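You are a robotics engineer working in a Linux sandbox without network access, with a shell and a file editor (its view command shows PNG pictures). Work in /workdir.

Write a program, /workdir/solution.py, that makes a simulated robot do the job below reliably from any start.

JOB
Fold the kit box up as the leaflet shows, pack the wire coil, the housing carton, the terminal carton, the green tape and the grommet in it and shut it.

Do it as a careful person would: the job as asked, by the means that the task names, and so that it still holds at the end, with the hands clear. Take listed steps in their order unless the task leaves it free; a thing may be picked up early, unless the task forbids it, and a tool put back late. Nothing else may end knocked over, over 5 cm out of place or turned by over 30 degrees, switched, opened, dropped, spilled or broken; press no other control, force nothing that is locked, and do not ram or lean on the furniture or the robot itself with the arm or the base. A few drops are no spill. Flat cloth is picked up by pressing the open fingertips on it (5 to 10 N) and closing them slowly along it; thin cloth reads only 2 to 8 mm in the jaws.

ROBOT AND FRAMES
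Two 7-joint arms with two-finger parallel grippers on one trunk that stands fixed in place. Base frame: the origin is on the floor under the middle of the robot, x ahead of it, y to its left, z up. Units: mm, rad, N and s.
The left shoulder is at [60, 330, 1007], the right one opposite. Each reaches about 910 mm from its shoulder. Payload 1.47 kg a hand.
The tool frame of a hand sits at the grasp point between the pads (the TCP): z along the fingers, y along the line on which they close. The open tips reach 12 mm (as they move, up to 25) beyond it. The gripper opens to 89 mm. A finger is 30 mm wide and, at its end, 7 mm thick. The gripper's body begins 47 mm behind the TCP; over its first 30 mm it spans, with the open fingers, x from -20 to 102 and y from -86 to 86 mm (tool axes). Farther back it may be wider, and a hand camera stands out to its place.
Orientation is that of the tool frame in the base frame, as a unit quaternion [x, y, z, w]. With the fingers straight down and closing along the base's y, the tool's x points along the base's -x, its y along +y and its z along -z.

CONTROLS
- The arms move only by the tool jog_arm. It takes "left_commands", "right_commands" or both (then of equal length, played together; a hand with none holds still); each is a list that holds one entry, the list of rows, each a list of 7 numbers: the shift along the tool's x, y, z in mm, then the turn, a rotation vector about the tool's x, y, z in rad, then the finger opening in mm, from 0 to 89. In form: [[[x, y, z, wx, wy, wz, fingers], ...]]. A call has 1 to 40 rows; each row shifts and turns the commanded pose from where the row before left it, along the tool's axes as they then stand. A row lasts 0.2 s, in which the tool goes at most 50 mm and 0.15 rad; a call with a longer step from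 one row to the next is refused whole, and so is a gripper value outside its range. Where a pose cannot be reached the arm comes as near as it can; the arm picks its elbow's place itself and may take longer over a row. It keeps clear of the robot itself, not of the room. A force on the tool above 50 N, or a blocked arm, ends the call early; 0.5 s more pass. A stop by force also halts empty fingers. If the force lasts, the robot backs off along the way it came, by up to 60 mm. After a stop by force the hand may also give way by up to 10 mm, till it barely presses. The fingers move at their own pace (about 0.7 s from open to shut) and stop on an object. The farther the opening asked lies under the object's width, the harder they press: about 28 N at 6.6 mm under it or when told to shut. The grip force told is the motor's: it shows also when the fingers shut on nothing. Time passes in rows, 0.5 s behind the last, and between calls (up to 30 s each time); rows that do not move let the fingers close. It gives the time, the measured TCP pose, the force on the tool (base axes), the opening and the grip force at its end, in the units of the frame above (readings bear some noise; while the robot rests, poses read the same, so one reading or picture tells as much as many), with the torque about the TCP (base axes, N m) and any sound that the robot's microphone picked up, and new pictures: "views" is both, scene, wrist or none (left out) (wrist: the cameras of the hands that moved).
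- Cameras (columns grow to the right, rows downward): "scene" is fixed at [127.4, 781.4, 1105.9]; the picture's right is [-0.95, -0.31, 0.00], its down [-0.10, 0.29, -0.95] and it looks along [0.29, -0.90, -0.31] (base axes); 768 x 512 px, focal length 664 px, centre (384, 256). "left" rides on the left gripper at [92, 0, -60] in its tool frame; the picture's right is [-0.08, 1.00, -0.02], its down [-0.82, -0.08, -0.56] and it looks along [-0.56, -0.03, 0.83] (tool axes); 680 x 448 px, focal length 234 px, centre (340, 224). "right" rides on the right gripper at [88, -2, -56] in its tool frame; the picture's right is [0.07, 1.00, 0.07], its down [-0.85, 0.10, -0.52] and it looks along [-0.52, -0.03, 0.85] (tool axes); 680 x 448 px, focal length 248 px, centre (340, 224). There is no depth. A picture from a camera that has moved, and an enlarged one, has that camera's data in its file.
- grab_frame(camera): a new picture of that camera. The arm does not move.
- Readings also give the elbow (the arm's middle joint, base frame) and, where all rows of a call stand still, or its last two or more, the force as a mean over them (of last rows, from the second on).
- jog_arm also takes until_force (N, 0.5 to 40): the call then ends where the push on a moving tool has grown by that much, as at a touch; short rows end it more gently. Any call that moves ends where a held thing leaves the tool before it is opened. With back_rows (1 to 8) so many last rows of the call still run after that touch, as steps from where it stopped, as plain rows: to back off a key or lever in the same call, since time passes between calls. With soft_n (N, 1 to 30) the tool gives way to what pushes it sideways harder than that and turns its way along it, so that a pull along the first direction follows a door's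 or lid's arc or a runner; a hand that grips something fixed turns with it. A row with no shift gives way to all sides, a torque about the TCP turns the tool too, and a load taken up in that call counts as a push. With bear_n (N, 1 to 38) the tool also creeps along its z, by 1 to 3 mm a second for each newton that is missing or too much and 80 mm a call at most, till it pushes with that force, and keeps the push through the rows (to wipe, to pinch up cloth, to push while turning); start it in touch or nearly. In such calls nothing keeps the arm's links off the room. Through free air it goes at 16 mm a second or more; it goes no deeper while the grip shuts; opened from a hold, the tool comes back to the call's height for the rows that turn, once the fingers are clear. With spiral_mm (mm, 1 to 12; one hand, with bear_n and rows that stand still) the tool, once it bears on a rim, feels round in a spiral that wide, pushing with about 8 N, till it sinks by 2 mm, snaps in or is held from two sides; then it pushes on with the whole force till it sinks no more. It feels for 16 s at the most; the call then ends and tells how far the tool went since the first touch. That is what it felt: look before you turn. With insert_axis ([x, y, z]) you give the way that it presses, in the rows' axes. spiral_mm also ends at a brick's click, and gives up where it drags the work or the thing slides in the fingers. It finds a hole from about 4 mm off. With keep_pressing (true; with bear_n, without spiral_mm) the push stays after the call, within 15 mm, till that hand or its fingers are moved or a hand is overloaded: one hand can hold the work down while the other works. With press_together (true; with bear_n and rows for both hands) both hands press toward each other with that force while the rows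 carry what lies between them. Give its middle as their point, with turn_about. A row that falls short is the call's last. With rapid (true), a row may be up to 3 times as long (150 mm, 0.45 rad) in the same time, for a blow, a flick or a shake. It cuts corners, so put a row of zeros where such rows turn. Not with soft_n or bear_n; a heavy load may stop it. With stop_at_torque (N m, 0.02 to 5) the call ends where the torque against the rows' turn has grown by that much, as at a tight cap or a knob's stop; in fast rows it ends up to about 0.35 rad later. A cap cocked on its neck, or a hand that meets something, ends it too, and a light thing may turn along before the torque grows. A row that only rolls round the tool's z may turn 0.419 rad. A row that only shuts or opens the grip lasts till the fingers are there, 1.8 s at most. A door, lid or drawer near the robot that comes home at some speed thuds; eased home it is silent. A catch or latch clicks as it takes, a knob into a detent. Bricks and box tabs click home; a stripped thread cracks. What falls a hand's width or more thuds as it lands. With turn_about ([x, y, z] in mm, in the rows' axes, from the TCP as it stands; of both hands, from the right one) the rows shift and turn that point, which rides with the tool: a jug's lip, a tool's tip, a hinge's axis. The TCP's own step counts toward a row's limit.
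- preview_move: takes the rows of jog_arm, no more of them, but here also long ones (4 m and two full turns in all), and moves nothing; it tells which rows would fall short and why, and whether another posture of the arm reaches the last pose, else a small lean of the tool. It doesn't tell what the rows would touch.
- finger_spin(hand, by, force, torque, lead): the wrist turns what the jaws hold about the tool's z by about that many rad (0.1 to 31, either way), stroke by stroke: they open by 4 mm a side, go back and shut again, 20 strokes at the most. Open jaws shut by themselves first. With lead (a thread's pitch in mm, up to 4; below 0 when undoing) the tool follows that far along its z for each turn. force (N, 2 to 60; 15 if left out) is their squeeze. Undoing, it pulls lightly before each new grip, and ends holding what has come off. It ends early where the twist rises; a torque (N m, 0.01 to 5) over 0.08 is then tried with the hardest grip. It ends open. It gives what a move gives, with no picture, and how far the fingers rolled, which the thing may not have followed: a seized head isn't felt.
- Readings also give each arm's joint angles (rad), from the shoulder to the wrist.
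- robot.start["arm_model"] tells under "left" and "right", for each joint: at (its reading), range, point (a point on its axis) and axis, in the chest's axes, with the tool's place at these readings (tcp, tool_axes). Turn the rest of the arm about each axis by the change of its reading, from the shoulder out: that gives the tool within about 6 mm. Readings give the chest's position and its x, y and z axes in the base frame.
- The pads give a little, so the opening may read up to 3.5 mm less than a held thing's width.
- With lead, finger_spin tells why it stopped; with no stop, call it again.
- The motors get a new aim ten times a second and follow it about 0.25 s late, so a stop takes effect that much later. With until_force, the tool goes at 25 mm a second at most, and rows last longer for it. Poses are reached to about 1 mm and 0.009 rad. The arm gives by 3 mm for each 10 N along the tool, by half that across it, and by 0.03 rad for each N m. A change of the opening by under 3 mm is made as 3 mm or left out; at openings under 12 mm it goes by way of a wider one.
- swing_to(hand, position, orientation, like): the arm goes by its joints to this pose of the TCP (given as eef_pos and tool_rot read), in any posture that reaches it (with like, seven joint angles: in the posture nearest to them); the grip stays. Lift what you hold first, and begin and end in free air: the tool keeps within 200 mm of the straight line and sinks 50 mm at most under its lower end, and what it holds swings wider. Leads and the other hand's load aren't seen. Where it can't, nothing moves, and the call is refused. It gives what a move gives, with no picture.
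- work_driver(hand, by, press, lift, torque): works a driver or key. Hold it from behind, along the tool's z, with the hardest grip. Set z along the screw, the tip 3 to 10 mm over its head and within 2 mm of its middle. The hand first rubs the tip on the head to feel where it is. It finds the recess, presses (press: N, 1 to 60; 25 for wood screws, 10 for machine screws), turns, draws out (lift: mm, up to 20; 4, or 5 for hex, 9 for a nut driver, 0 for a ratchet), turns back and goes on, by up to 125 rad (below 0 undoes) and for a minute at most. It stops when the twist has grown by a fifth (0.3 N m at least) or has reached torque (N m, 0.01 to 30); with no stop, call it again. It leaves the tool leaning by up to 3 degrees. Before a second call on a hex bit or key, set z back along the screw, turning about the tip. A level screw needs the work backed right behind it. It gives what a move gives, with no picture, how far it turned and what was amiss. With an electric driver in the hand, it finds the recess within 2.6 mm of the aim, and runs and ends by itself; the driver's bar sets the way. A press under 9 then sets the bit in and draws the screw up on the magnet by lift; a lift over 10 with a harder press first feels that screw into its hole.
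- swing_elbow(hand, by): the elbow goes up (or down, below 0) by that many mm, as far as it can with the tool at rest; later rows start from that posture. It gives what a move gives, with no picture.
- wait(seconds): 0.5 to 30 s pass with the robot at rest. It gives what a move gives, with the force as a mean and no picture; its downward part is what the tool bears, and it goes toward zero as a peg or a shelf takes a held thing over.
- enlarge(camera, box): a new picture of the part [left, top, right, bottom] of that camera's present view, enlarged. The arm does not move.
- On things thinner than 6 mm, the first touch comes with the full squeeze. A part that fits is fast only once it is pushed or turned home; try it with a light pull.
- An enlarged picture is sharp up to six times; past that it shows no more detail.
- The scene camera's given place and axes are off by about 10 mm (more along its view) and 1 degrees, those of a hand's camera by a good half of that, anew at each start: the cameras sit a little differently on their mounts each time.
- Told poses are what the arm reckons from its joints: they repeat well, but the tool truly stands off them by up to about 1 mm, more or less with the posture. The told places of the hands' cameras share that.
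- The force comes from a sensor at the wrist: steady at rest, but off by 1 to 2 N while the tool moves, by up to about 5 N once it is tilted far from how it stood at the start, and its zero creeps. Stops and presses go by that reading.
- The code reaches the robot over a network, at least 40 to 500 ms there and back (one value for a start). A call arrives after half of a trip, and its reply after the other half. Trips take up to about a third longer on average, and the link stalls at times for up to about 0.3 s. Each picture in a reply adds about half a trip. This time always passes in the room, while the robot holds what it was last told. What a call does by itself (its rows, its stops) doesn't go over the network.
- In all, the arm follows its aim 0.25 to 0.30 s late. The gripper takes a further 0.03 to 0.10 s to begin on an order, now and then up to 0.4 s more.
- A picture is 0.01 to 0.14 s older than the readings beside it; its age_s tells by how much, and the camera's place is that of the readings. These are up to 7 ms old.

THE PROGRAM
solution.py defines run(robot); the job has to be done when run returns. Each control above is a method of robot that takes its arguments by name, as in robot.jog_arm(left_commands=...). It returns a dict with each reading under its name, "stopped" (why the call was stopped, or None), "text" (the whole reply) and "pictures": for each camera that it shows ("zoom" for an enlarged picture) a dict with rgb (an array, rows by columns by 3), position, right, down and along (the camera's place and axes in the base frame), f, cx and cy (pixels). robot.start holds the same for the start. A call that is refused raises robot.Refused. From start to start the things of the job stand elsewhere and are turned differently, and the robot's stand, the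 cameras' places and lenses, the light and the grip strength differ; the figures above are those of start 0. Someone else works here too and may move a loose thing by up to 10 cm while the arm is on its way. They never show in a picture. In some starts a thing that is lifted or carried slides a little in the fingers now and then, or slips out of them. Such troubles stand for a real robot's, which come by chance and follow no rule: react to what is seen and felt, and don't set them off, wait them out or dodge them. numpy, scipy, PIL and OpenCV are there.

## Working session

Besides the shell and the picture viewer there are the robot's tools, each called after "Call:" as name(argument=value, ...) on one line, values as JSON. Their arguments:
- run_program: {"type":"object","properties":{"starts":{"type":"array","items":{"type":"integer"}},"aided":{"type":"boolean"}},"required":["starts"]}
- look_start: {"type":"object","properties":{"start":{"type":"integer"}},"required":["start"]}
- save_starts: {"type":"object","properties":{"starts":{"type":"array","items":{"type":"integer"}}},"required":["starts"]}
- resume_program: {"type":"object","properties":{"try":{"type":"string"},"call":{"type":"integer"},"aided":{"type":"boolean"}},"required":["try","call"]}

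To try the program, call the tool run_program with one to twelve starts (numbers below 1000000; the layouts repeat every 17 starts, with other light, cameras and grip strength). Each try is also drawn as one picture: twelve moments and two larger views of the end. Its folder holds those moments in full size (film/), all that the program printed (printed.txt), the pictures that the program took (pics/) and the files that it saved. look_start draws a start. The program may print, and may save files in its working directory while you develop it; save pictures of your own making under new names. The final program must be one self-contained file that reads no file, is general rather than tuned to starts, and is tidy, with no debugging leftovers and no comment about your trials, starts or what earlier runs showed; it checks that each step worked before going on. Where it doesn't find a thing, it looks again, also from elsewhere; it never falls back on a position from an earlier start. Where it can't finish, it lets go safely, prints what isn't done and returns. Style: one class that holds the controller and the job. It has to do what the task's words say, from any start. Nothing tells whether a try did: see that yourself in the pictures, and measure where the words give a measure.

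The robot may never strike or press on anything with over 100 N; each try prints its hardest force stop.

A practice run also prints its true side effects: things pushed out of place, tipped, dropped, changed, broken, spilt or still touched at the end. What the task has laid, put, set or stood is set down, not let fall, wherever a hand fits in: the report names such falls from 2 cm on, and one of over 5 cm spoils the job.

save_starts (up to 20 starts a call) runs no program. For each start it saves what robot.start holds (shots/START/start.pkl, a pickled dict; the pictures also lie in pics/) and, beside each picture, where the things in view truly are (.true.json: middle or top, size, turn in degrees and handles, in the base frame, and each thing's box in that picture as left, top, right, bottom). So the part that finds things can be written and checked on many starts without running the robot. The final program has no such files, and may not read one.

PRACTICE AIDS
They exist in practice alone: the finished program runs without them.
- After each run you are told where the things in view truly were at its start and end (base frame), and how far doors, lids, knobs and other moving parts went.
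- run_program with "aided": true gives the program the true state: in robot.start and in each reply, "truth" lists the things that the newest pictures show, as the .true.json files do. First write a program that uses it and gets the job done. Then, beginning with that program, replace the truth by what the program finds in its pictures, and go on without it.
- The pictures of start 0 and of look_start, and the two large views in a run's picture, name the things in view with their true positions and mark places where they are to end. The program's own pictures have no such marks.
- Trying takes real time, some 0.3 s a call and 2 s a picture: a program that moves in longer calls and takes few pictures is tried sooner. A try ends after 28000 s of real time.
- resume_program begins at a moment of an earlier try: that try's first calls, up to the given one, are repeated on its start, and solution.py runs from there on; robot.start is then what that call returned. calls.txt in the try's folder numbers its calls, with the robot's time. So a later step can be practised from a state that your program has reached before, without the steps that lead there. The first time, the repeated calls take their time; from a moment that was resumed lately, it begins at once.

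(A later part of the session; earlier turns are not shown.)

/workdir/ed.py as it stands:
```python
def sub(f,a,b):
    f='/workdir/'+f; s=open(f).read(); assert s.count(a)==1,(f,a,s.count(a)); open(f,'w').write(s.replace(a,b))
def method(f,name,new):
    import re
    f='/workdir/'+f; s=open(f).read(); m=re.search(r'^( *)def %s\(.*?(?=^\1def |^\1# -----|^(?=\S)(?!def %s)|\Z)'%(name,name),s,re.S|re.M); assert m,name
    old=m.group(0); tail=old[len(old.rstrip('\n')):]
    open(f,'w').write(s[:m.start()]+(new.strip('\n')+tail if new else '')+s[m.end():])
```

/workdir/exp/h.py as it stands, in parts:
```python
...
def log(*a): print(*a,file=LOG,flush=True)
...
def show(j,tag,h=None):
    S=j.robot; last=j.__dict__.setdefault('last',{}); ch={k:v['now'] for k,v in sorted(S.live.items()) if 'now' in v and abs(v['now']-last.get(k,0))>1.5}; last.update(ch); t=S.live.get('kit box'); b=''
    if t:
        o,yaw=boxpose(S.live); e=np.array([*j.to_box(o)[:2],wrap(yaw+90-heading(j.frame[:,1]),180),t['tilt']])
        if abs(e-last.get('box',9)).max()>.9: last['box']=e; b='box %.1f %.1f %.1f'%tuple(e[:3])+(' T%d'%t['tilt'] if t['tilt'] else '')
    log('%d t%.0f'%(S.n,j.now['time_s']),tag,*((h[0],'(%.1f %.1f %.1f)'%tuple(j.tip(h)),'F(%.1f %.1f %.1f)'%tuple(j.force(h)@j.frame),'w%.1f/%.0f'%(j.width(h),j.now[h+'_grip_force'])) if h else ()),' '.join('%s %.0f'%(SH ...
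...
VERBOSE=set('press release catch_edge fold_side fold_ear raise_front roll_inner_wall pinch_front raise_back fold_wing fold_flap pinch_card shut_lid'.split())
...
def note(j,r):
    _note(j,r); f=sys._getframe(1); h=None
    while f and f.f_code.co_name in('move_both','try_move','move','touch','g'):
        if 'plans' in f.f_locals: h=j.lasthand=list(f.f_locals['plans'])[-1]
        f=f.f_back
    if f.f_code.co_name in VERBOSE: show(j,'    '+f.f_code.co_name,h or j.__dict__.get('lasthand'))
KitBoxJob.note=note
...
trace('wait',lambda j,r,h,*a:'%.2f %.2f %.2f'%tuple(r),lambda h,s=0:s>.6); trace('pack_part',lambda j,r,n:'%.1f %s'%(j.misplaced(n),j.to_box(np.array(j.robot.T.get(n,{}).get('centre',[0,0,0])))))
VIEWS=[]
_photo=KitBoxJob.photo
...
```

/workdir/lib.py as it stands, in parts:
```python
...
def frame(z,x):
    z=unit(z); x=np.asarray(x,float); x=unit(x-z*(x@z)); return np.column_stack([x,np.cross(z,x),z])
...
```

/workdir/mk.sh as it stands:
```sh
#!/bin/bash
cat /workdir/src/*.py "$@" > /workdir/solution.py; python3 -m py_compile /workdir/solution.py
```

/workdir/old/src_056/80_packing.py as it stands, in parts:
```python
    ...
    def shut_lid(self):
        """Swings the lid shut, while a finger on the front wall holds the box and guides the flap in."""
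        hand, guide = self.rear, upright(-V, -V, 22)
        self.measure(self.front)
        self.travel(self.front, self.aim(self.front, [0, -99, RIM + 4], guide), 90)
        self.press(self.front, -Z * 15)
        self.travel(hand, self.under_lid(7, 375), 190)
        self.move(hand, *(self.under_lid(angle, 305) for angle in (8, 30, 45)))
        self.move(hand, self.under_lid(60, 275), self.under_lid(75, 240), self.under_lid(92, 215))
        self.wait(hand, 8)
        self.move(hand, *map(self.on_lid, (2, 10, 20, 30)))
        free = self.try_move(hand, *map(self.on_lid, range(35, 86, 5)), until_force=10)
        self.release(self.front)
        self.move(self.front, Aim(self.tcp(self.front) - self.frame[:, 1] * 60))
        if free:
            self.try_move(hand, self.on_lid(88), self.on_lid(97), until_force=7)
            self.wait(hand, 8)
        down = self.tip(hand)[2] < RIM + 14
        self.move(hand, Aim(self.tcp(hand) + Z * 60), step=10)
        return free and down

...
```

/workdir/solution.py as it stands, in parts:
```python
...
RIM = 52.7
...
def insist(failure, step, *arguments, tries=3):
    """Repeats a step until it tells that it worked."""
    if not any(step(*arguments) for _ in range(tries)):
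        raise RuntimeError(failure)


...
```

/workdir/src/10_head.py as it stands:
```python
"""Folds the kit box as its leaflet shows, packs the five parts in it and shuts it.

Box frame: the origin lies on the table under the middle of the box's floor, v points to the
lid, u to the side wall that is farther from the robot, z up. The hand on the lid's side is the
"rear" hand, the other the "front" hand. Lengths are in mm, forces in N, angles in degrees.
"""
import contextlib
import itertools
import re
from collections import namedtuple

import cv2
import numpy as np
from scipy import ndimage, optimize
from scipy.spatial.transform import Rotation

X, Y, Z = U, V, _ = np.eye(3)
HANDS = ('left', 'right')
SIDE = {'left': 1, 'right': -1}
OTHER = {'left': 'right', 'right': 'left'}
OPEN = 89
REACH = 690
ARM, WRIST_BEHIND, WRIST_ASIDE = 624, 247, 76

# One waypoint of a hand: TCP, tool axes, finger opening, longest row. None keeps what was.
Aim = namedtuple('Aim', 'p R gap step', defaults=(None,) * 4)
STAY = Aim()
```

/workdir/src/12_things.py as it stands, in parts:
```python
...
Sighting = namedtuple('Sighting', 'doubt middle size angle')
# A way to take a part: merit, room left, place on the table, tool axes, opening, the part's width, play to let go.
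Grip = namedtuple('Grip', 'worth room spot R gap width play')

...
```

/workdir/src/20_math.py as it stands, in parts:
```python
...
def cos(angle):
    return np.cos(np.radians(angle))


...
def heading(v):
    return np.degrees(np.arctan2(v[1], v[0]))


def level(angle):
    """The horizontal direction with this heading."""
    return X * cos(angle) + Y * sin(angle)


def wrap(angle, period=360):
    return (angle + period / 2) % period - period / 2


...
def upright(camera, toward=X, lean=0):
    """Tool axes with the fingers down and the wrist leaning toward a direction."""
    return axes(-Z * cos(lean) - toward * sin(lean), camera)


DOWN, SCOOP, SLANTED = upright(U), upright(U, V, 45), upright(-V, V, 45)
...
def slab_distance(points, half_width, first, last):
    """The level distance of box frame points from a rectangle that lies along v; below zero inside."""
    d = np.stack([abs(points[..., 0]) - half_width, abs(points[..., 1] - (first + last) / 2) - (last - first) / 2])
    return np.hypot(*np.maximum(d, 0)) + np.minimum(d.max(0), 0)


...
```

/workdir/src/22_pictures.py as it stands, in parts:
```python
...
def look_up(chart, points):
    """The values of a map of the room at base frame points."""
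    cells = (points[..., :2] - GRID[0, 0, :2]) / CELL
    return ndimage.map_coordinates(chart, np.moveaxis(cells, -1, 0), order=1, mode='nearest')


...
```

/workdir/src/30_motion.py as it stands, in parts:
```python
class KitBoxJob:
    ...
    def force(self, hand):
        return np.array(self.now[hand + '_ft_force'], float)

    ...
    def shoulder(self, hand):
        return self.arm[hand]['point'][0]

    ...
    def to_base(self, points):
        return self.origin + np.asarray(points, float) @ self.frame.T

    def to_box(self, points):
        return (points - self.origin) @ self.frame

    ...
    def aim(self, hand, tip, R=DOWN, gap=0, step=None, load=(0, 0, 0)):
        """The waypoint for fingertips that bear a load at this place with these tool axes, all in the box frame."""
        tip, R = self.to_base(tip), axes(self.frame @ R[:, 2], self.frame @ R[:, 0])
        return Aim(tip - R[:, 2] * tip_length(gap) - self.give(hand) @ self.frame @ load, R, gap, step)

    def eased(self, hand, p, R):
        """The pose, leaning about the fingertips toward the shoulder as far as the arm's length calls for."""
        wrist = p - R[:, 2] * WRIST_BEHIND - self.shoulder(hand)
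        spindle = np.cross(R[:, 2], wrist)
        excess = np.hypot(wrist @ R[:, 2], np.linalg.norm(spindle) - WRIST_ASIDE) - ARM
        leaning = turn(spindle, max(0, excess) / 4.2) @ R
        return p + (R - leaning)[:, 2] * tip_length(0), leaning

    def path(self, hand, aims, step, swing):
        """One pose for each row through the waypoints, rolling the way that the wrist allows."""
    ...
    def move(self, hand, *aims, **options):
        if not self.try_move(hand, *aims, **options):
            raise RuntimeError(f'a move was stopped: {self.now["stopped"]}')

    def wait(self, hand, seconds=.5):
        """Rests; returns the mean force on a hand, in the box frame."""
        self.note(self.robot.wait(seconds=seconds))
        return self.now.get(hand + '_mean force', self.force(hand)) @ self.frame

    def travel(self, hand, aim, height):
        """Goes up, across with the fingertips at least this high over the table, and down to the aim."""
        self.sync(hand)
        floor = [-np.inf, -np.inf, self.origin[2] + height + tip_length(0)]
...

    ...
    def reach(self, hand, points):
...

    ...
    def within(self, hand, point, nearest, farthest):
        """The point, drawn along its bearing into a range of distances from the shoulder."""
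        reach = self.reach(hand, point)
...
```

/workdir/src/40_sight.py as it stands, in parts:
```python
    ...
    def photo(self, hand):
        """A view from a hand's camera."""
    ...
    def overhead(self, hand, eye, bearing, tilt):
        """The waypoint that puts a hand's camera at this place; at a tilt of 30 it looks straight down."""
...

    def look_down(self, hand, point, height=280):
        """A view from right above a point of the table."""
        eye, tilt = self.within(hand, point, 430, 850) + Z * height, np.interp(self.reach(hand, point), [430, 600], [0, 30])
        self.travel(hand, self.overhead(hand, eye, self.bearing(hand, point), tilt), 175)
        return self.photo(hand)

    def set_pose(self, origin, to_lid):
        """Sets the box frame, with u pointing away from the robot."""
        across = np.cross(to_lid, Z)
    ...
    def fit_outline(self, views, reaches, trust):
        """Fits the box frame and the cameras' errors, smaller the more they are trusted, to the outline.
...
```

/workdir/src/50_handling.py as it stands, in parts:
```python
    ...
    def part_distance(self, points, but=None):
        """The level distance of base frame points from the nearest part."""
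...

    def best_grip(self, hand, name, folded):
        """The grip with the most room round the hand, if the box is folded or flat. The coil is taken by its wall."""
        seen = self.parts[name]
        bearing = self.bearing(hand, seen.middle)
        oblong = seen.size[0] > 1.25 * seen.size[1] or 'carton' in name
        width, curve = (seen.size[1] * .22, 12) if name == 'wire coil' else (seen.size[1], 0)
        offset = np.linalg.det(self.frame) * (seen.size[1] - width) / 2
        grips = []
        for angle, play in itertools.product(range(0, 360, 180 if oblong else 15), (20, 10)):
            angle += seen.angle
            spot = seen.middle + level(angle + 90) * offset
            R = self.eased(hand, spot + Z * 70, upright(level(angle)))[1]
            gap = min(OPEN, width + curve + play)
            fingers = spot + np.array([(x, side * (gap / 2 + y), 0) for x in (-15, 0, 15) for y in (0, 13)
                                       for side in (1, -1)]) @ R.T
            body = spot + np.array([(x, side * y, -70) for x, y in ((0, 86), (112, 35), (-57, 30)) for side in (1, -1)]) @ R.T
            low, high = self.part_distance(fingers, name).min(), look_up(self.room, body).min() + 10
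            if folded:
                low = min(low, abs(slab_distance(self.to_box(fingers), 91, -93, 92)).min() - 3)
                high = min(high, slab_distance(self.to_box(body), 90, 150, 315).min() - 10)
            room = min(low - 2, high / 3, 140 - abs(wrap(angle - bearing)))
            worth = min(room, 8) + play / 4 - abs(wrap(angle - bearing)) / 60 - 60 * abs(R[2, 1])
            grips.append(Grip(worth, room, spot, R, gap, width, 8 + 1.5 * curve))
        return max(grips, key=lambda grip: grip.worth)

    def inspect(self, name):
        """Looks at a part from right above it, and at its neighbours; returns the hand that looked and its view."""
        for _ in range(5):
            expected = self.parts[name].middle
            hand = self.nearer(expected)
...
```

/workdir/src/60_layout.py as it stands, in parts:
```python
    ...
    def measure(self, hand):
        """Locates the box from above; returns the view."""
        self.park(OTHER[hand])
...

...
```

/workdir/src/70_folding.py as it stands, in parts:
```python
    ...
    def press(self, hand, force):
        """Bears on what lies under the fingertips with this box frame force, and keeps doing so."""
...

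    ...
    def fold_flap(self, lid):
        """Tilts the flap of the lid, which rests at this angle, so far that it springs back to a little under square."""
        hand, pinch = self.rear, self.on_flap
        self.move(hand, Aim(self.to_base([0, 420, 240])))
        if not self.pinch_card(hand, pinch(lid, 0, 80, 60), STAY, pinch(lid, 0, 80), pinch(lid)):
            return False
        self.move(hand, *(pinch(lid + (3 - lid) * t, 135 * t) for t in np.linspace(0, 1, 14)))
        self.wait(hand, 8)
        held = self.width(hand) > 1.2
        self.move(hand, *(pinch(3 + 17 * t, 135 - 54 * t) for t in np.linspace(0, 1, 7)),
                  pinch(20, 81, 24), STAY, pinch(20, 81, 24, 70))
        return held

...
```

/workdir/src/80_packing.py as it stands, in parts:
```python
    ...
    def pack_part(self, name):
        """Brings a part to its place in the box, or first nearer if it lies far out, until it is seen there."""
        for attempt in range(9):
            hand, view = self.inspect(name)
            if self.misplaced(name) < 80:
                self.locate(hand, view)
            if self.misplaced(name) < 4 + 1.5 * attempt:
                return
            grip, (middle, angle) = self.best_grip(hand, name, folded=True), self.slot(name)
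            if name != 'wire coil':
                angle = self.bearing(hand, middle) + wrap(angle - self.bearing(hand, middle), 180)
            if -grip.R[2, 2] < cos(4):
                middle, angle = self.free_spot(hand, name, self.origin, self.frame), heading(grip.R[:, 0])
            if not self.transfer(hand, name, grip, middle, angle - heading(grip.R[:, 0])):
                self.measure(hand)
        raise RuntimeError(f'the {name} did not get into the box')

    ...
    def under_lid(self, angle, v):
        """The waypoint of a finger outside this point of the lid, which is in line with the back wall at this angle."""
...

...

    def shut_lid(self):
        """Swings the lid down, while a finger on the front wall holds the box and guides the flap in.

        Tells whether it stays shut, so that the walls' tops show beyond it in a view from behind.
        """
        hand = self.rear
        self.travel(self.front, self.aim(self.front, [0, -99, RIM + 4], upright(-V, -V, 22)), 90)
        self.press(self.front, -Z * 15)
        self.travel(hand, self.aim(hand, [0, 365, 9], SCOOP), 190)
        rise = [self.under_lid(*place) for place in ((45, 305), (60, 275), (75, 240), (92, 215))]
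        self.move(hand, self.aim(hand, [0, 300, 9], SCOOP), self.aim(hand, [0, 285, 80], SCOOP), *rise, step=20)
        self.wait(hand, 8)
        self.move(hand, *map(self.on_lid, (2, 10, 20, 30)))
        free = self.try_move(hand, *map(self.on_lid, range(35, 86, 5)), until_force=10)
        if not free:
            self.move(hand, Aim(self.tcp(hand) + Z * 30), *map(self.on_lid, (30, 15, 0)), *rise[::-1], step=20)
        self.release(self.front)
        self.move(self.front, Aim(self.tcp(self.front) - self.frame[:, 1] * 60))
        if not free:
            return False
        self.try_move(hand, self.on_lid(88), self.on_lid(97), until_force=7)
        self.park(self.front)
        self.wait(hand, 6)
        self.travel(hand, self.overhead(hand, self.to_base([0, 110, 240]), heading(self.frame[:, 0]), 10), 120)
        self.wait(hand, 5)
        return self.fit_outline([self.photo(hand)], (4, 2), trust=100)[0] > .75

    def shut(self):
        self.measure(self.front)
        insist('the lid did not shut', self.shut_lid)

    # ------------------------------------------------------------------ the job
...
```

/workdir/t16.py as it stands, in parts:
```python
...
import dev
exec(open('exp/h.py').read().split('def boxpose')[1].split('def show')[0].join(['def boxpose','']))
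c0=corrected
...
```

View /workdir/v/m.png

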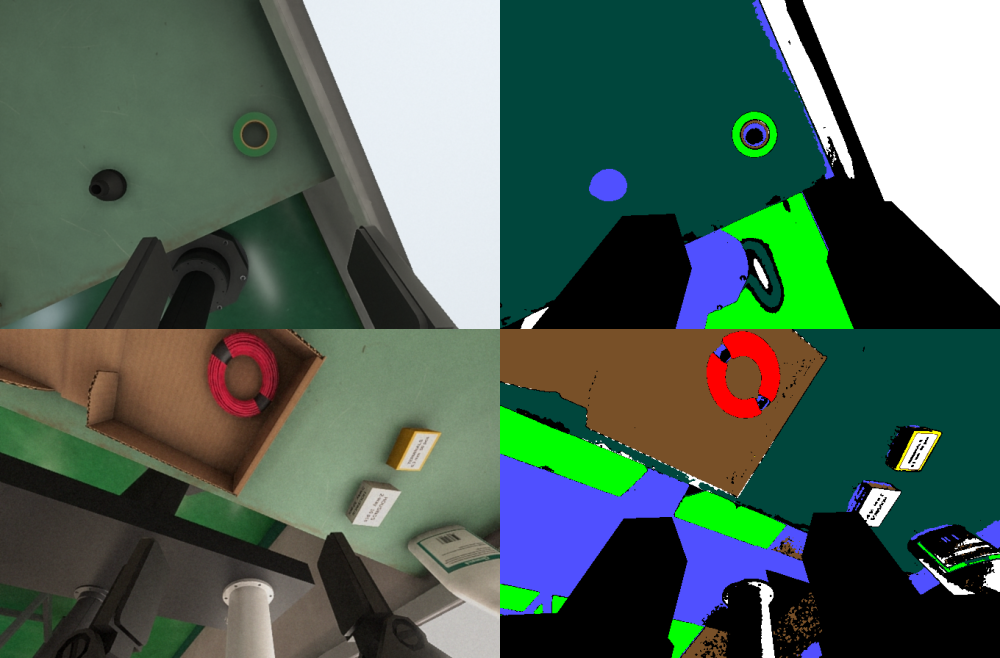

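```bash
cd /workdir; python3 - <<'E'
from ed import *
method('src/40_sight.py','look_down','''
    def look_down(self, hand, point, height=280):
        """A view from right above a point of the table, or from a little beyond one that is near the shoulder."""
        eye = self.within(hand, point, np.interp(self.reach(hand, point), [380, 520], [430, 520]), 850) + Z * height
        tilt = np.interp(self.reach(hand, eye), [420, 560], [0, 30])
        self.travel(hand, self.overhead(hand, eye, self.bearing(hand, point), tilt), 175)
        return self.photo(hand)
''')
f='src/50_handling.py'
method(f,'best_grip','''
    def best_grip(self, hand, name, folded):
        """The grip with the most room round the hand, if the box is folded or flat. The coil is taken by its wall.

        Only an upright grip, across a carton, fits into the box; the others serve to bring a part into the open.
        """
        seen, grips = self.parts[name], []
        bearing = self.bearing(hand, seen.middle)
        oblong = seen.size[0] > 1.25 * seen.size[1] or 'carton' in name
        for skew, play, lean in itertools.product(range(0, 360, 90 if oblong else 15), (20, 10), (0, 20, -20)):
            angle, lengthwise = seen.angle + skew, oblong and skew % 180 > 0
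            size = seen.size[0 if lengthwise else 1]
            width, curve = (size * .22, 12) if name == 'wire coil' else (size, 0)
            spot = seen.middle + level(angle + 90) * np.linalg.det(self.frame) * (size - width) / 2
            R = self.eased(hand, spot + Z * 70, upright(level(angle), level(angle), lean))[1]
            gap = min(OPEN, width + curve + play)
            fingers = spot + np.array([(x, side * (gap / 2 + y), 0) for x in (-15, 0, 15) for y in (0, 13)
                                       for side in (1, -1)]) @ R.T
            body = spot + np.array([(x, side * y, z) for x, y, z in HAND_CORNERS for side in (1, -1)]) @ R.T
            low, high = self.part_distance(fingers, name).min(), look_up(self.room, body).min()
            if folded:
                low = min(low, abs(slab_distance(self.to_box(fingers), 91, -93, 92)).min() - 3,
                          slab_distance(self.to_box(body), 90, 240, 335).min())
            room = min(low - 2, high / 8, gap - width - 6, 140 - abs(wrap(angle - bearing)))
            fits = not lengthwise and -R[2, 2] > cos(4)
            worth = min(room, 8) + play / 5 + 3 * fits - abs(wrap(angle - bearing)) / 90 - abs(lean) / 20
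            grips.append(Grip(worth - 60 * abs(R[2, 1]), room, fits, spot, R, gap, width, 8 + 1.5 * curve))
        return max(grips, key=lambda grip: grip.worth)
''')
sub('src/12_things.py',"""# A way to take a part: merit, room left, place on the table, tool axes, opening, the part's width, play to let go.
Grip = namedtuple('Grip', 'worth room spot R gap width play')""","""# A way to take a part: its merit, the room left, whether it fits into the box, the place on the table,
# the tool axes, the opening, the part's width, and how much the fingers open to let go.
Grip = namedtuple('Grip', 'worth room fits spot R gap width play')""")
sub('src/10_head.py',"624, 247, 76\n","624, 247, 76\nHAND_CORNERS = [(0, 86, -45), (112, 35, -80), (-57, 30, -100), (0, 55, -200)]\n")
f='src/80_packing.py'
sub(f,"if -grip.R[2, 2] < cos(4):","if not grip.fits:")
sub(f,"or first nearer if it lies far out","if need be by way of a free spot")
sub(f,"self.aim(hand, [0, 300, 9], SCOOP), self.aim(hand, [0, 285, 80], SCOOP), *rise, step=20)","*(self.aim(hand, [0, v, z], SCOOP) for v, z in ((316, 9), (310, 50), (296, 90))), *rise, step=20)")
sub(f,"""        self.travel(hand, self.overhead(hand, self.to_base([0, 110, 240]), heading(self.frame[:, 0]), 10), 120)
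        self.wait(hand, 5)
        return self.fit_outline([self.photo(hand)], (4, 2), trust=100)[0] > .75
""","""        return self.stays_shut(hand)
""")
sub(f,'''guides the flap in.

        Tells whether it stays shut, so that the walls' tops show beyond it in a view from behind.
        """''','''guides the flap in."""''')
sub(f,"    def shut_lid(self):",'''    def stays_shut(self, hand):
        """Tells whether the lid keeps within the walls' outline, seen from above and then at a slant from behind."""
        self.fit_outline([self.look_down(hand, self.origin)], (12, 6, 3, 2), trust=100)
        self.travel(hand, self.overhead(hand, self.to_base([40, 110, 240]), heading(self.frame[:, 0]), 15), 120)
        self.wait(hand, 5)
        return self.fit_outline([self.photo(hand)], (4, 2), trust=100)[0] > .75

    def shut_lid(self):''')
sub('exp/h.py',"    if f.f_code.co_name in VERBOSE:","    if f.f_code.co_name=='shut_lid' and r.get('stopped'): log('    stop:',r['stopped'][:150],j.force('left'),j.force('right'))\n    if f.f_code.co_name in VERBOSE:")
sub('exp/h.py',"VIEWS=[]","""_mb=KitBoxJob.move_both
def move_both(j,plans,*a,**k):
    r=_mb(j,plans,*a,**k)
    if not r and 'arm fell short' in j.now['stopped']: log('   ! short',j.robot.n,j.now['stopped'],j.now['text'].split('time_s')[0][:200].replace('\\n',' '))
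    return r
KitBoxJob.move_both=move_both
VIEWS=[]""")
E
cat > exp/rs.py <<'E'
def run(robot):
    j=play(robot,['shut','let_go'],resume='/workdir/runs/057_start44/state_pack.pkl')
E
./mk.sh exp/h.py exp/rs.py
```

```text
(no output)
```

Call:
resume_program(try="057_start44", call=301, aided=true)

```text
start 44: the program ran to its end; ended at 903 s after 46 calls; force stops 0; side effects: none; picture: runs/058_start44/film.png
truly, at the start (base frame, mm): kit box middle [640.0, -122.0, 733.0], turned 0.0 degrees; wire coil middle [808.0, -368.0, 740.0]; kit box inside top [640.0, -121.0, 735.0], turned 0.0 degrees; housing carton middle [557.0, -382.0, 748.0], turned 53.0 degrees; terminal carton middle [754.0, 329.0, 745.0], turned 173.0 degrees; green tape middle [532.0, 347.0, 741.0], turned 8.0 degrees; grommet middle [662.0, -473.0, 746.0], turned -11.0 degrees; kit box left lid wing middle [532.0, 120.0, 733.0], turned to 0.0 degrees (shut 90.0, open 0.0); kit box left back ear middle [522.0, -1.0, 733.0], turned to 0.0 degrees (shut 90.0, open 0.0); kit box lid middle [639.0, 117.0, 733.0], turned to 0.0 degrees (shut 90.0, open 0.0); kit box back wall middle [639.0, 0.0, 733.0], turned to -0.0 degrees (shut 90.0, open 0.0); kit box left front ear middle [524.0, -246.0, 733.0], turned to -0.0 degrees (shut 90.0, open 0.0); kit box left side middle [523.0, -123.0, 733.0], turned to 0.0 degrees (shut 90.0, open 0.0); kit box lid flap middle [638.0, 229.0, 733.0], turned to 0.0 degrees (shut 90.0, open 0.0); kit box right lid wing middle [746.0, 121.0, 733.0], turned to 0.0 degrees (shut 90.0, open 0.0); kit box front wall middle [641.0, -245.0, 733.0], turned to -0.0 degrees (shut 90.0, open 0.0)
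truly, at the end (base frame, mm): kit box left back ear middle [480.0, 209.0, 759.0], turned to 89.5 degrees (shut 90.0, open 0.0); kit box back wall middle [543.0, 220.0, 759.0], turned to 87.5 degrees (shut 90.0, open 0.0); kit box lid middle [552.0, 129.0, 784.0], turned to 92.6 degrees (shut 90.0, open 0.0); kit box left lid wing middle [465.0, 117.0, 764.0], turned to 88.1 degrees (shut 90.0, open 0.0); kit box left side middle [461.0, 113.0, 759.0], turned to 89.9 degrees (shut 90.0, open 0.0); kit box right lid wing middle [639.0, 135.0, 764.0], turned to 88.5 degrees (shut 90.0, open 0.0); kit box right side middle [643.0, 131.0, 759.0], turned to 90.0 degrees (shut 90.0, open 0.0)
truly, parts that move: kit box left lid wing turns from 90 (shut) to 0 (open) degrees: 0 at the start, -0.2 to 148.1 on the way, 88.1 at the end; kit box left back ear turns from 90 (shut) to 0 (open) degrees: 0 at the start, -36.5 to 155.3 on the way, 89.5 at the end; kit box lid turns from 90 (shut) to 0 (open) degrees: 0 at the start, -1.8 to 93 on the way, 92.6 at the end; kit box back wall turns from 90 (shut) to 0 (open) degrees: -0 at the start, -0 to 87.5 on the way, 87.5 at the end; kit box left front ear turns from 90 (shut) to 0 (open) degrees: -0 at the start, -36.6 to 153.1 on the way, 89.6 at the end; kit box left side turns from 90 (shut) to 0 (open) degrees: 0 at the start, 0 to 148.7 on the way, 89.9 at the end; kit box lid flap turns from 90 (shut) to 0 (open) degrees: 0 at the start, -30.9 to 134.8 on the way, 87.1 at the end; kit box right lid wing turns from 90 (shut) to 0 (open) degrees: 0 at the start, 0 to 148.6 on the way, 88.5 at the end
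shut:344 let_go:347 elbow -340
```

```bash
cd /workdir; d=$(ls -d runs/058*); head -24 $d/log.txt | cut -c1-260
```

```text
305 t747   fit_outline  0.87  box 0.8 -0.6 0.1
307 t756     press r (-1.7 -97.8 53.1) F(-0.9 0.4 14.8) w0.0/22  
309 t766     shut_lid l (0.1 104.1 120.0) F(-0.5 0.9 0.5) w0.0/21 BW 87 lid 7 box 0.9 -1.6 -0.2
310 t774   wait  -0.56 0.64 -0.10 l (0.3 104.5 119.8) F(-0.5 0.7 -0.1) w0.0/21  
311 t776     shut_lid l (0.2 31.9 188.1) F(-0.2 0.5 0.3) w0.0/21 lid 27 
    stop: stopped in row 9 (left hand): the force on the tool changed by as much as was asked; the commanded pose now lies on the row's line, as far along as th [-0.1  0.4  0.2] [ 0.  -1.4 14.8]
312 t782     shut_lid l (0.1 -39.4 117.0) F(-0.1 0.4 0.2) w0.0/21 lid 66 
313 t788     shut_lid l (0.2 253.0 141.0) F(-0.2 -0.4 -0.3) w0.0/22 lid 31 
314 t790     release r (11.1 -93.5 83.1) F(0.3 0.4 0.2) w2.8/0  box 0.8 -0.5 -0.2
   ! short 314 the right arm fell short by 11 mm 
315 t791     shut_lid r (10.9 -153.9 83.6) F(0.3 0.3 0.4) w2.8/0  
317 t795     press r (-1.0 -99.5 52.1) F(0.0 -0.5 14.4) w0.0/21  
319 t806     shut_lid l (-0.4 104.3 119.1) F(-0.2 0.0 0.0) w0.0/21 BW 66 lid 40 
320 t815   wait  -0.13 0.05 -0.10 l (-0.1 104.6 119.5) F(-0.1 0.0 -0.2) w0.0/20  
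321 t817     shut_lid l (0.2 31.5 188.2) F(0.0 0.1 -0.3) w0.0/21 lid 46 
    stop: stopped in row 9 (left hand): the force on the tool changed by as much as was asked; the commanded pose now lies on the row's line, as far along as th [-0.5 -0.1  0.6] [ 1.  -1.4 13.7]
322 t823     shut_lid l (-0.3 -41.0 112.8) F(-0.5 -0.0 0.6) w0.0/21 lid 69 
323 t829     shut_lid l (-0.6 252.8 141.3) F(0.1 -0.6 -0.1) w0.0/22 lid 34 
324 t831     release r (10.7 -94.6 80.7) F(0.1 0.1 0.6) w2.8/0  box 0.0 0.5 -0.4
   ! short 324 the right arm fell short by 13 mm 
325 t833     shut_lid r (10.0 -154.6 80.9) F(0.5 0.6 0.5) w2.8/0  
327 t837     press r (-0.8 -100.3 51.5) F(2.4 0.0 13.7) w0.0/21  
329 t849     shut_lid l (0.2 104.9 119.2) F(0.0 0.1 0.0) w0.0/22 BW 65 lid 43 
330 t858   wait  -0.31 -0.07 -0.29 l (-0.1 104.6 119.4) F(-0.3 -0.1 -0.3) w0.0/22  
```

```bash
cd /workdir; python3 - <<'E'
from ed import *
f='src/80_packing.py'
sub(f,"def shut_lid(self):","def shut_lid(self, v):")
sub(f,"a finger on the front wall holds","a finger on the front wall at v holds")
sub(f,"[0, -99, RIM + 4], upright(-V, -V, 22)","[0, v, RIM + 4], upright(-V, -V, 25)")
sub(f,"        insist('the lid did not shut', self.shut_lid)\n","        if not any(map(self.shut_lid, (-100, -102, -98, -100))):\n            raise RuntimeError('the lid did not shut')\n")
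f='src/70_folding.py'
sub(f,"135 * t)","138 * t)")
sub(f,"135 - 54 * t","138 - 57 * t")
E
cat > exp/rs.py <<'E'
def run(robot):
    j=play(robot,['fold_lid','shut'],resume='/workdir/runs/057_start44/state_fold_back.pkl'); j.wait('left',30); j.wait('left',30)
E
./mk.sh exp/h.py exp/rs.py; sed -i 's/138 \* t/146 * t/; s/138 - 57/146 - 60/' solution.py
```

```text
(no output)
```

Call:
resume_program(try="057_start44", call=183, aided=true)

```text
start 44: the program ran to its end; ended at 667 s after 45 calls; force stops 0; side effects: none; picture: runs/059_start44/film.png
truly, at the start (base frame, mm): kit box middle [640.0, -122.0, 733.0], turned 0.0 degrees; wire coil middle [808.0, -368.0, 740.0]; kit box inside top [640.0, -121.0, 735.0], turned 0.0 degrees; housing carton middle [557.0, -382.0, 748.0], turned 53.0 degrees; terminal carton middle [754.0, 329.0, 745.0], turned 173.0 degrees; green tape middle [532.0, 347.0, 741.0], turned 8.0 degrees; grommet middle [662.0, -473.0, 746.0], turned -11.0 degrees; kit box left lid wing middle [532.0, 120.0, 733.0], turned to 0.0 degrees (shut 90.0, open 0.0); kit box left back ear middle [522.0, -1.0, 733.0], turned to 0.0 degrees (shut 90.0, open 0.0); kit box lid middle [639.0, 117.0, 733.0], turned to 0.0 degrees (shut 90.0, open 0.0); kit box back wall middle [639.0, 0.0, 733.0], turned to -0.0 degrees (shut 90.0, open 0.0); kit box left front ear middle [524.0, -246.0, 733.0], turned to -0.0 degrees (shut 90.0, open 0.0); kit box left side middle [523.0, -123.0, 733.0], turned to 0.0 degrees (shut 90.0, open 0.0); kit box lid flap middle [638.0, 229.0, 733.0], turned to 0.0 degrees (shut 90.0, open 0.0); kit box right lid wing middle [746.0, 121.0, 733.0], turned to 0.0 degrees (shut 90.0, open 0.0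); kit box front wall middle [641.0, -245.0, 733.0], turned to -0.0 degrees (shut 90.0, open 0.0)
truly, at the end (base frame, mm): kit box middle [557.0, 117.0, 733.0], turned 7.0 degrees; wire coil middle [808.0, -368.0, 740.0]; housing carton middle [557.0, -382.0, 748.0], turned 53.0 degrees; terminal carton middle [725.0, 430.0, 745.0], turned 173.0 degrees; green tape middle [745.0, 344.0, 741.0], turned 8.0 degrees; grommet middle [662.0, -473.0, 746.0], turned -11.0 degrees; kit box back wall middle [545.0, 214.0, 759.0], turned to 87.3 degrees (shut 90.0, open 0.0); kit box left back ear middle [483.0, 202.0, 759.0], turned to 89.4 degrees (shut 90.0, open 0.0); kit box lid middle [556.0, 124.0, 788.0], turned to 90.1 degrees (shut 90.0, open 0.0); kit box left lid wing middle [470.0, 110.0, 769.0], turned to 88.1 degrees (shut 90.0, open 0.0); kit box left side middle [466.0, 106.0, 759.0], turned to 89.9 degrees (shut 90.0, open 0.0); kit box right lid wing middle [644.0, 131.0, 769.0], turned to 88.3 degrees (shut 90.0, open 0.0); kit box right side middle [648.0, 128.0, 759.0], turned to 90.0 degrees (shut 90.0, open 0.0); kit box lid flap middle [567.0, 33.0, 771.0], turned to 89.0 degrees (shut 90.0, open 0.0); kit box wall top middle [568.0, 24.0, 785.0], turned to 88.2 degrees (shut 90.0, open 0.0); kit box front wall middle [569.0, 21.0, 759.0], turned to 89.4 degrees (shut 90.0, open 0.0)
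truly, parts that move: kit box left lid wing turns from 90 (shut) to 0 (open) degrees: 0 at the start, -0.1 to 148 on the way, 88.1 at the end; kit box left back ear turns from 90 (shut) to 0 (open) degrees: 0 at the start, -36.5 to 155.3 on the way, 89.4 at the end; kit box lid turns from 90 (shut) to 0 (open) degrees: 0 at the start, -1.8 to 92.5 on the way, 90.1 at the end; kit box back wall turns from 90 (shut) to 0 (open) degrees: -0 at the start, -0 to 87.3 on the way, 87.3 at the end; kit box left front ear turns from 90 (shut) to 0 (open) degrees: -0 at the start, -36.6 to 153.1 on the way, 89.6 at the end; kit box left side turns from 90 (shut) to 0 (open) degrees: 0 at the start, 0 to 148.7 on the way, 89.9 at the end; kit box lid flap turns from 90 (shut) to 0 (open) degrees: 0 at the start, -30.2 to 144.4 on the way, 89 at the end; kit box right lid wing turns from 90 (shut) to 0 (open) degrees: 0 at the start, 0 to 148.2 on the way, 88.3 at the end
fold_lid:203 shut:226 elbow -373
```

```bash
cd /workdir; d=$(ls -d runs/059*); sed -n '/fold_flap/,$p' $d/log.txt | head -30 | cut -c1-150
```

```text
194 t500     fold_flap l (1.6 413.8 214.6) F(0.1 -0.2 -0.2) w24.1/0  
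195 t505     pinch_card l (0.3 305.8 135.7) F(0.2 -0.6 -0.3) w3.1/24 lid -1 flap 0 
196 t511     fold_flap l (1.2 315.6 21.5) F(0.6 0.3 1.6) w3.1/24 lid 4 flap 144 
197 t520   wait  -0.21 0.76 1.36 l (1.2 315.6 20.6) F(-0.7 0.6 0.9) w2.8/24  
198 t523     fold_flap l (0.4 299.6 164.5) F(-0.1 -0.1 -0.3) w24.1/0 lid -2 flap 86 
203 t532   fit_outline  0.88  
203 t532 == fold_lid  
206 t535   fit_outline  0.87  box 0.7 -1.1 0.0
208 t543     press r (-2.4 -100.2 52.0) F(0.0 0.4 14.9) w0.0/21  
210 t554     shut_lid l (0.4 104.5 120.4) F(0.3 0.8 -0.5) w0.0/22 lid 8 box 1.8 -9.3 0.7
211 t563   wait  -0.31 0.54 -0.48 l (0.3 104.8 120.7) F(-0.2 0.5 -0.3) w0.0/23  
212 t565     shut_lid l (-1.1 32.3 188.5) F(-0.1 0.1 0.5) w0.0/22 lid 24 
213 t572     shut_lid l (-0.9 -50.4 78.9) F(-1.0 1.4 3.7) w0.0/21 lid 83 flap 110 
214 t574     release r (9.4 -95.6 82.3) F(0.6 0.2 0.2) w2.8/0 lid 84 flap 94 box 3.1 -4.4 0.8
   ! short 214 the right arm fell short by 14 mm 
215 t575     shut_lid r (9.8 -156.2 82.8) F(0.8 0.0 0.4) w2.8/0  
    stop: stopped in row 2 (left hand): the force on the tool changed by as much as was asked; the commanded pose now lies on the row's line, as far a
216 t577     shut_lid l (-0.3 -52.6 59.2) F(0.1 -0.1 0.9) w0.0/21 lid 92 flap 88 box 4.0 -5.5 0.5
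219 t590   wait  -0.34 0.03 1.05 l (-0.4 -52.5 59.2) F(-0.3 0.0 1.0) w0.0/21  
222 t595   fit_outline  0.96 BW 87 lid 90 rbe 89 box -0.1 0.1 -0.1
224 t603   wait  -0.12 -0.27 -0.20 l (-25.8 113.1 146.3) F(0.1 -0.3 -0.1) w88.5/0  
226 t604   fit_outline  0.93  
226 t604 == shut  
227 t636   wait  -0.12 -0.27 -0.17 l (-26.7 113.4 146.3) F(-0.0 -0.3 0.0) w88.5/0  
228 t667   wait  -0.12 -0.30 -0.17 l (-26.7 113.4 146.3) F(-0.1 -0.3 -0.3) w88.5/0  
```

```bash
cd /workdir; tail -2 runs/059_start44/calls.txt; cat > exp/rs.py <<'E'
def probe(j):
    hand=j.rear; j.measure(j.front)
    j.travel(j.front, j.aim(j.front, [0, -100, RIM + 4], upright(-V, -V, 25)), 90); j.press(j.front, -Z * 15)
    j.travel(hand, j.aim(hand, [0, 365, 9], SCOOP), 190); j.robot.grab_frame(camera='scene')
    A=[j.aim(hand,[0,v,z],SCOOP) for v,z in ((330,9),(323,9),(316,9),(314,22),(312,36),(310,50),(303,70),(296,90))]
    for a in A: j.move(hand,a); show(j,'p',hand)
    P=j.path(hand,[j.under_lid(*p) for p in ((45, 305), (60, 275), (75, 240), (92, 215))],20,.14)
    for a in P[1::2]: j.move(hand,a); show(j,'q',hand)
def run(robot):
    j=play(robot,[probe],resume='/workdir/runs/059_start44/state_fold_lid.pkl')
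E
./mk.sh exp/h.py exp/rs.py
```

```text
227 635.8 s wait
228 666.6 s wait
```

Call:
resume_program(try="059_start44", call=203, aided=true)

```text
start 44: the program ran to its end; ended at 567 s after 25 calls; force stops 0; side effects: kit box front is still touched; kit box roll is still touched; kit box lid is still touched; picture: runs/060_start44/film.png
truly, at the start (base frame, mm): kit box middle [640.0, -122.0, 733.0], turned 0.0 degrees; wire coil middle [808.0, -368.0, 740.0]; kit box inside top [640.0, -121.0, 735.0], turned 0.0 degrees; housing carton middle [557.0, -382.0, 748.0], turned 53.0 degrees; terminal carton middle [754.0, 329.0, 745.0], turned 173.0 degrees; green tape middle [532.0, 347.0, 741.0], turned 8.0 degrees; grommet middle [662.0, -473.0, 746.0], turned -11.0 degrees; kit box left lid wing middle [532.0, 120.0, 733.0], turned to 0.0 degrees (shut 90.0, open 0.0); kit box left back ear middle [522.0, -1.0, 733.0], turned to 0.0 degrees (shut 90.0, open 0.0); kit box lid middle [639.0, 117.0, 733.0], turned to 0.0 degrees (shut 90.0, open 0.0); kit box back wall middle [639.0, 0.0, 733.0], turned to -0.0 degrees (shut 90.0, open 0.0); kit box left front ear middle [524.0, -246.0, 733.0], turned to -0.0 degrees (shut 90.0, open 0.0); kit box left side middle [523.0, -123.0, 733.0], turned to 0.0 degrees (shut 90.0, open 0.0); kit box lid flap middle [638.0, 229.0, 733.0], turned to 0.0 degrees (shut 90.0, open 0.0); kit box right lid wing middle [746.0, 121.0, 733.0], turned to 0.0 degrees (shut 90.0, open 0.0); kit box front wall middle [641.0, -245.0, 733.0], turned to -0.0 degrees (shut 90.0, open 0.0)
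truly, at the end (base frame, mm): kit box middle [553.0, 121.0, 734.0], turned 6.0 degrees; kit box inside top [553.0, 123.0, 735.0], turned 6.0 degrees; housing carton middle [557.0, -382.0, 748.0], turned 53.0 degrees; terminal carton middle [725.0, 430.0, 745.0], turned 173.0 degrees; green tape middle [745.0, 344.0, 741.0], turned 8.0 degrees; grommet middle [662.0, -473.0, 746.0], turned -11.0 degrees; kit box wall top middle [563.0, 28.0, 785.0], turned to 88.1 degrees (shut 90.0, open 0.0); kit box lid middle [541.0, 227.0, 876.0], turned to 7.6 degrees (shut 90.0, open 0.0); kit box front wall middle [563.0, 25.0, 759.0], turned to 89.4 degrees (shut 90.0, open 0.0); kit box inner wall middle [563.0, 32.0, 760.0], turned to 91.1 degrees (shut 90.0, open 0.0); kit box right front ear middle [625.0, 35.0, 759.0], turned to 89.6 degrees (shut 90.0, open 0.0); kit box left lid wing middle [456.0, 197.0, 880.0], turned to 88.2 degrees (shut 90.0, open 0.0); kit box right lid wing middle [630.0, 216.0, 880.0], turned to 88.7 degrees (shut 90.0, open 0.0); kit box lid flap middle [543.0, 208.0, 969.0], turned to 86.2 degrees (shut 90.0, open 0.0); kit box back wall middle [542.0, 221.0, 759.0], turned to 81.0 degrees (shut 90.0, open 0.0); kit box left back ear middle [480.0, 207.0, 759.0], turned to 89.1 degrees (shut 90.0, open 0.0)
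truly, parts that move: kit box left lid wing turns from 90 (shut) to 0 (open) degrees: 0 at the start, -0.1 to 148.3 on the way, 88.2 at the end; kit box left back ear turns from 90 (shut) to 0 (open) degrees: 0 at the start, 0 to 89.1 on the way, 89.1 at the end; kit box lid turns from 90 (shut) to 0 (open) degrees: 0 at the start, -1.4 to 7.6 on the way, 7.6 at the end; kit box back wall turns from 90 (shut) to 0 (open) degrees: -0 at the start, -0 to 81 on the way, 81 at the end; kit box left front ear turns from 90 (shut) to 0 (open) degrees: -0 at the start, -0 to -0 on the way, -0 at the end; kit box left side turns from 90 (shut) to 0 (open) degrees: 0 at the start, 0 to 89.9 on the way, 89.9 at the end; kit box lid flap turns from 90 (shut) to 0 (open) degrees: 0 at the start, -31.2 to 145.3 on the way, 86.2 at the end; kit box right lid wing turns from 90 (shut) to 0 (open) degrees: 0 at the start, 0 to 149 on the way, 88.7 at the end
probe:228 elbow -227
```

```bash
cd /workdir; d=$(ls -d runs/060*); cat $d/log.txt | head -30 | cut -c1-120
```

```text
206 t532   fit_outline  0.88 BW 7 
208 t540     press r (-1.3 -100.4 51.8) F(0.7 0.2 14.5) w0.0/21  
211 t545 p l (-0.5 328.5 9.0) F(-0.0 -0.3 -0.1) w0.0/22  
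212 t546 p l (-0.8 321.7 8.8) F(-0.1 0.1 -0.4) w0.0/22 BW 9 
213 t547 p l (-0.9 315.5 8.9) F(-0.2 0.2 -0.2) w0.0/21  
214 t548 p l (-0.9 313.1 21.6) F(0.0 0.1 -0.5) w0.0/22 BW 14 
215 t550 p l (0.1 310.6 35.7) F(0.0 0.2 -0.3) w0.0/22 BW 17 
216 t551 p l (-0.9 308.4 49.7) F(-0.2 -0.3 -0.4) w0.0/22 BW 20 
217 t552 p l (-0.7 301.7 69.6) F(0.0 0.2 -0.3) w0.0/22 BW 24 lid 0 
218 t554 p l (-0.6 294.8 90.0) F(-0.1 -0.2 -0.6) w0.0/22 BW 28 
219 t555 q l (0.3 288.0 98.7) F(0.0 0.1 -0.5) w0.0/22 BW 31 
220 t556 q l (-0.3 280.2 106.0) F(0.1 0.2 -0.5) w0.0/22 BW 34 lid 2 
221 t557 q l (0.1 273.1 114.8) F(-0.3 -0.3 -0.5) w0.0/22 BW 36 
222 t558 q l (0.1 265.6 123.2) F(-0.3 0.4 -0.2) w0.0/22 BW 39 
223 t560 q l (-0.5 259.5 131.3) F(0.0 0.1 -0.4) w0.0/22 BW 41 
224 t562 q l (-0.3 251.8 139.7) F(-0.4 0.0 -0.7) w0.0/22 BW 43 
225 t563 q l (0.2 214.5 146.7) F(0.0 0.4 -0.2) w0.0/21 BW 52 lid 5 
226 t564 q l (-0.4 179.0 145.3) F(-0.2 0.6 0.1) w0.0/21 BW 61 
227 t565 q l (-0.9 144.9 136.6) F(0.4 0.9 -0.1) w0.0/21 BW 71 lid 7 
228 t567 q l (-0.2 117.8 125.9) F(-0.0 0.7 0.0) w0.0/22 BW 81 rbe 89 
228 t567 == probe  
```

```bash
cd /workdir && cat > exp/rs.py <<'E'
def probe(j):
    hand=j.rear; j.measure(j.front)
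    j.travel(j.front, j.aim(j.front, [0, -100, RIM + 4], upright(-V, -V, 25)), 90); j.press(j.front, -Z * 15)
    j.travel(hand, j.aim(hand, [0, 365, 9], SCOOP), 190); show(j,'t',j.front)
    A=[j.aim(hand,[0,v,z],SCOOP) for v,z in ((316,9),(310,50),(296,90))]+[j.under_lid(*p) for p in ((45, 305), (60, 275), (75, 240), (92, 215))]
    for a in (A[:3],A[3:4],A[4:]): j.move(hand,*a,step=20); show(j,'p',hand); show(j,'  f',j.front)
def run(robot):
    j=play(robot,[probe],resume='/workdir/runs/059_start44/state_fold_lid.pkl')
E
./mk.sh exp/h.py exp/rs.py
```

```text
(no output)
```

Call:
resume_program(try="059_start44", call=203, aided=true)

```text
start 44: the program ran to its end; ended at 553 s after 9 calls; force stops 0; side effects: kit box front is still touched; kit box roll is still touched; kit box lid is still touched; picture: runs/061_start44/film.png
truly, at the start (base frame, mm): kit box middle [640.0, -122.0, 733.0], turned 0.0 degrees; wire coil middle [808.0, -368.0, 740.0]; kit box inside top [640.0, -121.0, 735.0], turned 0.0 degrees; housing carton middle [557.0, -382.0, 748.0], turned 53.0 degrees; terminal carton middle [754.0, 329.0, 745.0], turned 173.0 degrees; green tape middle [532.0, 347.0, 741.0], turned 8.0 degrees; grommet middle [662.0, -473.0, 746.0], turned -11.0 degrees; kit box left lid wing middle [532.0, 120.0, 733.0], turned to 0.0 degrees (shut 90.0, open 0.0); kit box left back ear middle [522.0, -1.0, 733.0], turned to 0.0 degrees (shut 90.0, open 0.0); kit box lid middle [639.0, 117.0, 733.0], turned to 0.0 degrees (shut 90.0, open 0.0); kit box back wall middle [639.0, 0.0, 733.0], turned to -0.0 degrees (shut 90.0, open 0.0); kit box left front ear middle [524.0, -246.0, 733.0], turned to -0.0 degrees (shut 90.0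, open 0.0); kit box left side middle [523.0, -123.0, 733.0], turned to 0.0 degrees (shut 90.0, open 0.0); kit box lid flap middle [638.0, 229.0, 733.0], turned to 0.0 degrees (shut 90.0, open 0.0); kit box right lid wing middle [746.0, 121.0, 733.0], turned to 0.0 degrees (shut 90.0, open 0.0); kit box front wall middle [641.0, -245.0, 733.0], turned to -0.0 degrees (shut 90.0, open 0.0)
truly, at the end (base frame, mm): kit box middle [554.0, 113.0, 733.0], turned 7.0 degrees; kit box inside top [554.0, 115.0, 735.0], turned 7.0 degrees; housing carton middle [557.0, -382.0, 748.0], turned 53.0 degrees; terminal carton middle [725.0, 430.0, 745.0], turned 173.0 degrees; green tape middle [745.0, 344.0, 741.0], turned 8.0 degrees; grommet middle [662.0, -473.0, 746.0], turned -11.0 degrees; kit box wall top middle [565.0, 21.0, 784.0], turned to 88.1 degrees (shut 90.0, open 0.0); kit box lid middle [542.0, 213.0, 876.0], turned to 7.3 degrees (shut 90.0, open 0.0); kit box front wall middle [565.0, 17.0, 759.0], turned to 90.5 degrees (shut 90.0, open 0.0); kit box inner wall middle [565.0, 24.0, 759.0], turned to 91.1 degrees (shut 90.0, open 0.0); kit box left front ear middle [503.0, 13.0, 759.0], turned to 90.1 degrees (shut 90.0, open 0.0); kit box right front ear middle [627.0, 28.0, 759.0], turned to 90.1 degrees (shut 90.0, open 0.0); kit box left lid wing middle [458.0, 183.0, 879.0], turned to 88.2 degrees (shut 90.0, open 0.0); kit box right lid wing middle [631.0, 203.0, 879.0], turned to 88.7 degrees (shut 90.0, open 0.0); kit box lid flap middle [545.0, 190.0, 968.0], turned to 86.2 degrees (shut 90.0, open 0.0); kit box back wall middle [542.0, 212.0, 759.0], turned to 83.7 degrees (shut 90.0, open 0.0)
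truly, parts that move: kit box left lid wing turns from 90 (shut) to 0 (open) degrees: 0 at the start, 0 to 88.2 on the way, 88.2 at the end; kit box left back ear turns from 90 (shut) to 0 (open) degrees: 0 at the start, 0 to 87.8 on the way, 87.8 at the end; kit box lid turns from 90 (shut) to 0 (open) degrees: 0 at the start, -1.4 to 7.3 on the way, 7.3 at the end; kit box back wall turns from 90 (shut) to 0 (open) degrees: -0 at the start, -0 to 83.7 on the way, 83.7 at the end; kit box left front ear turns from 90 (shut) to 0 (open) degrees: -0 at the start, -0 to 90.1 on the way, 90.1 at the end; kit box left side turns from 90 (shut) to 0 (open) degrees: 0 at the start, 0 to 89.9 on the way, 89.9 at the end; kit box lid flap turns from 90 (shut) to 0 (open) degrees: 0 at the start, 0 to 86.2 on the way, 86.2 at the end; kit box right lid wing turns from 90 (shut) to 0 (open) degrees: 0 at the start, 0 to 88.7 on the way, 88.7 at the end
probe:212 elbow -227
```

```bash
cd /workdir; d=$(ls -d runs/061*); cat $d/log.txt | head -30 | cut -c1-120
```

```text
206 t532   fit_outline  0.87 BW 7 box 0.9 -1.0 -0.1
208 t540     press r (-1.9 -100.6 51.6) F(1.1 -0.1 14.3) w0.0/21  
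209 t544 t r (-1.9 -100.6 51.6) F(1.1 -0.2 14.5) w0.0/21  
210 t547 p l (-0.2 299.9 92.7) F(-0.5 5.9 2.5) w0.0/22 lid 1 box 1.8 -9.2 -0.1
210 t547   f r (-1.1 -105.3 52.7) F(-0.6 -5.1 16.4) w0.0/21  
211 t551 p l (-0.7 252.5 139.5) F(0.0 0.2 -0.5) w0.0/21 lid 4 
211 t551   f r (-1.0 -105.5 52.7) F(-0.4 -5.6 16.9) w0.0/20  
212 t553 p l (-0.7 104.2 119.0) F(-0.0 0.6 -0.1) w0.0/21 BW 84 lid 7 
212 t553   f r (-1.0 -105.5 52.7) F(-0.5 -5.7 16.9) w0.0/21  
212 t553 == probe  
```

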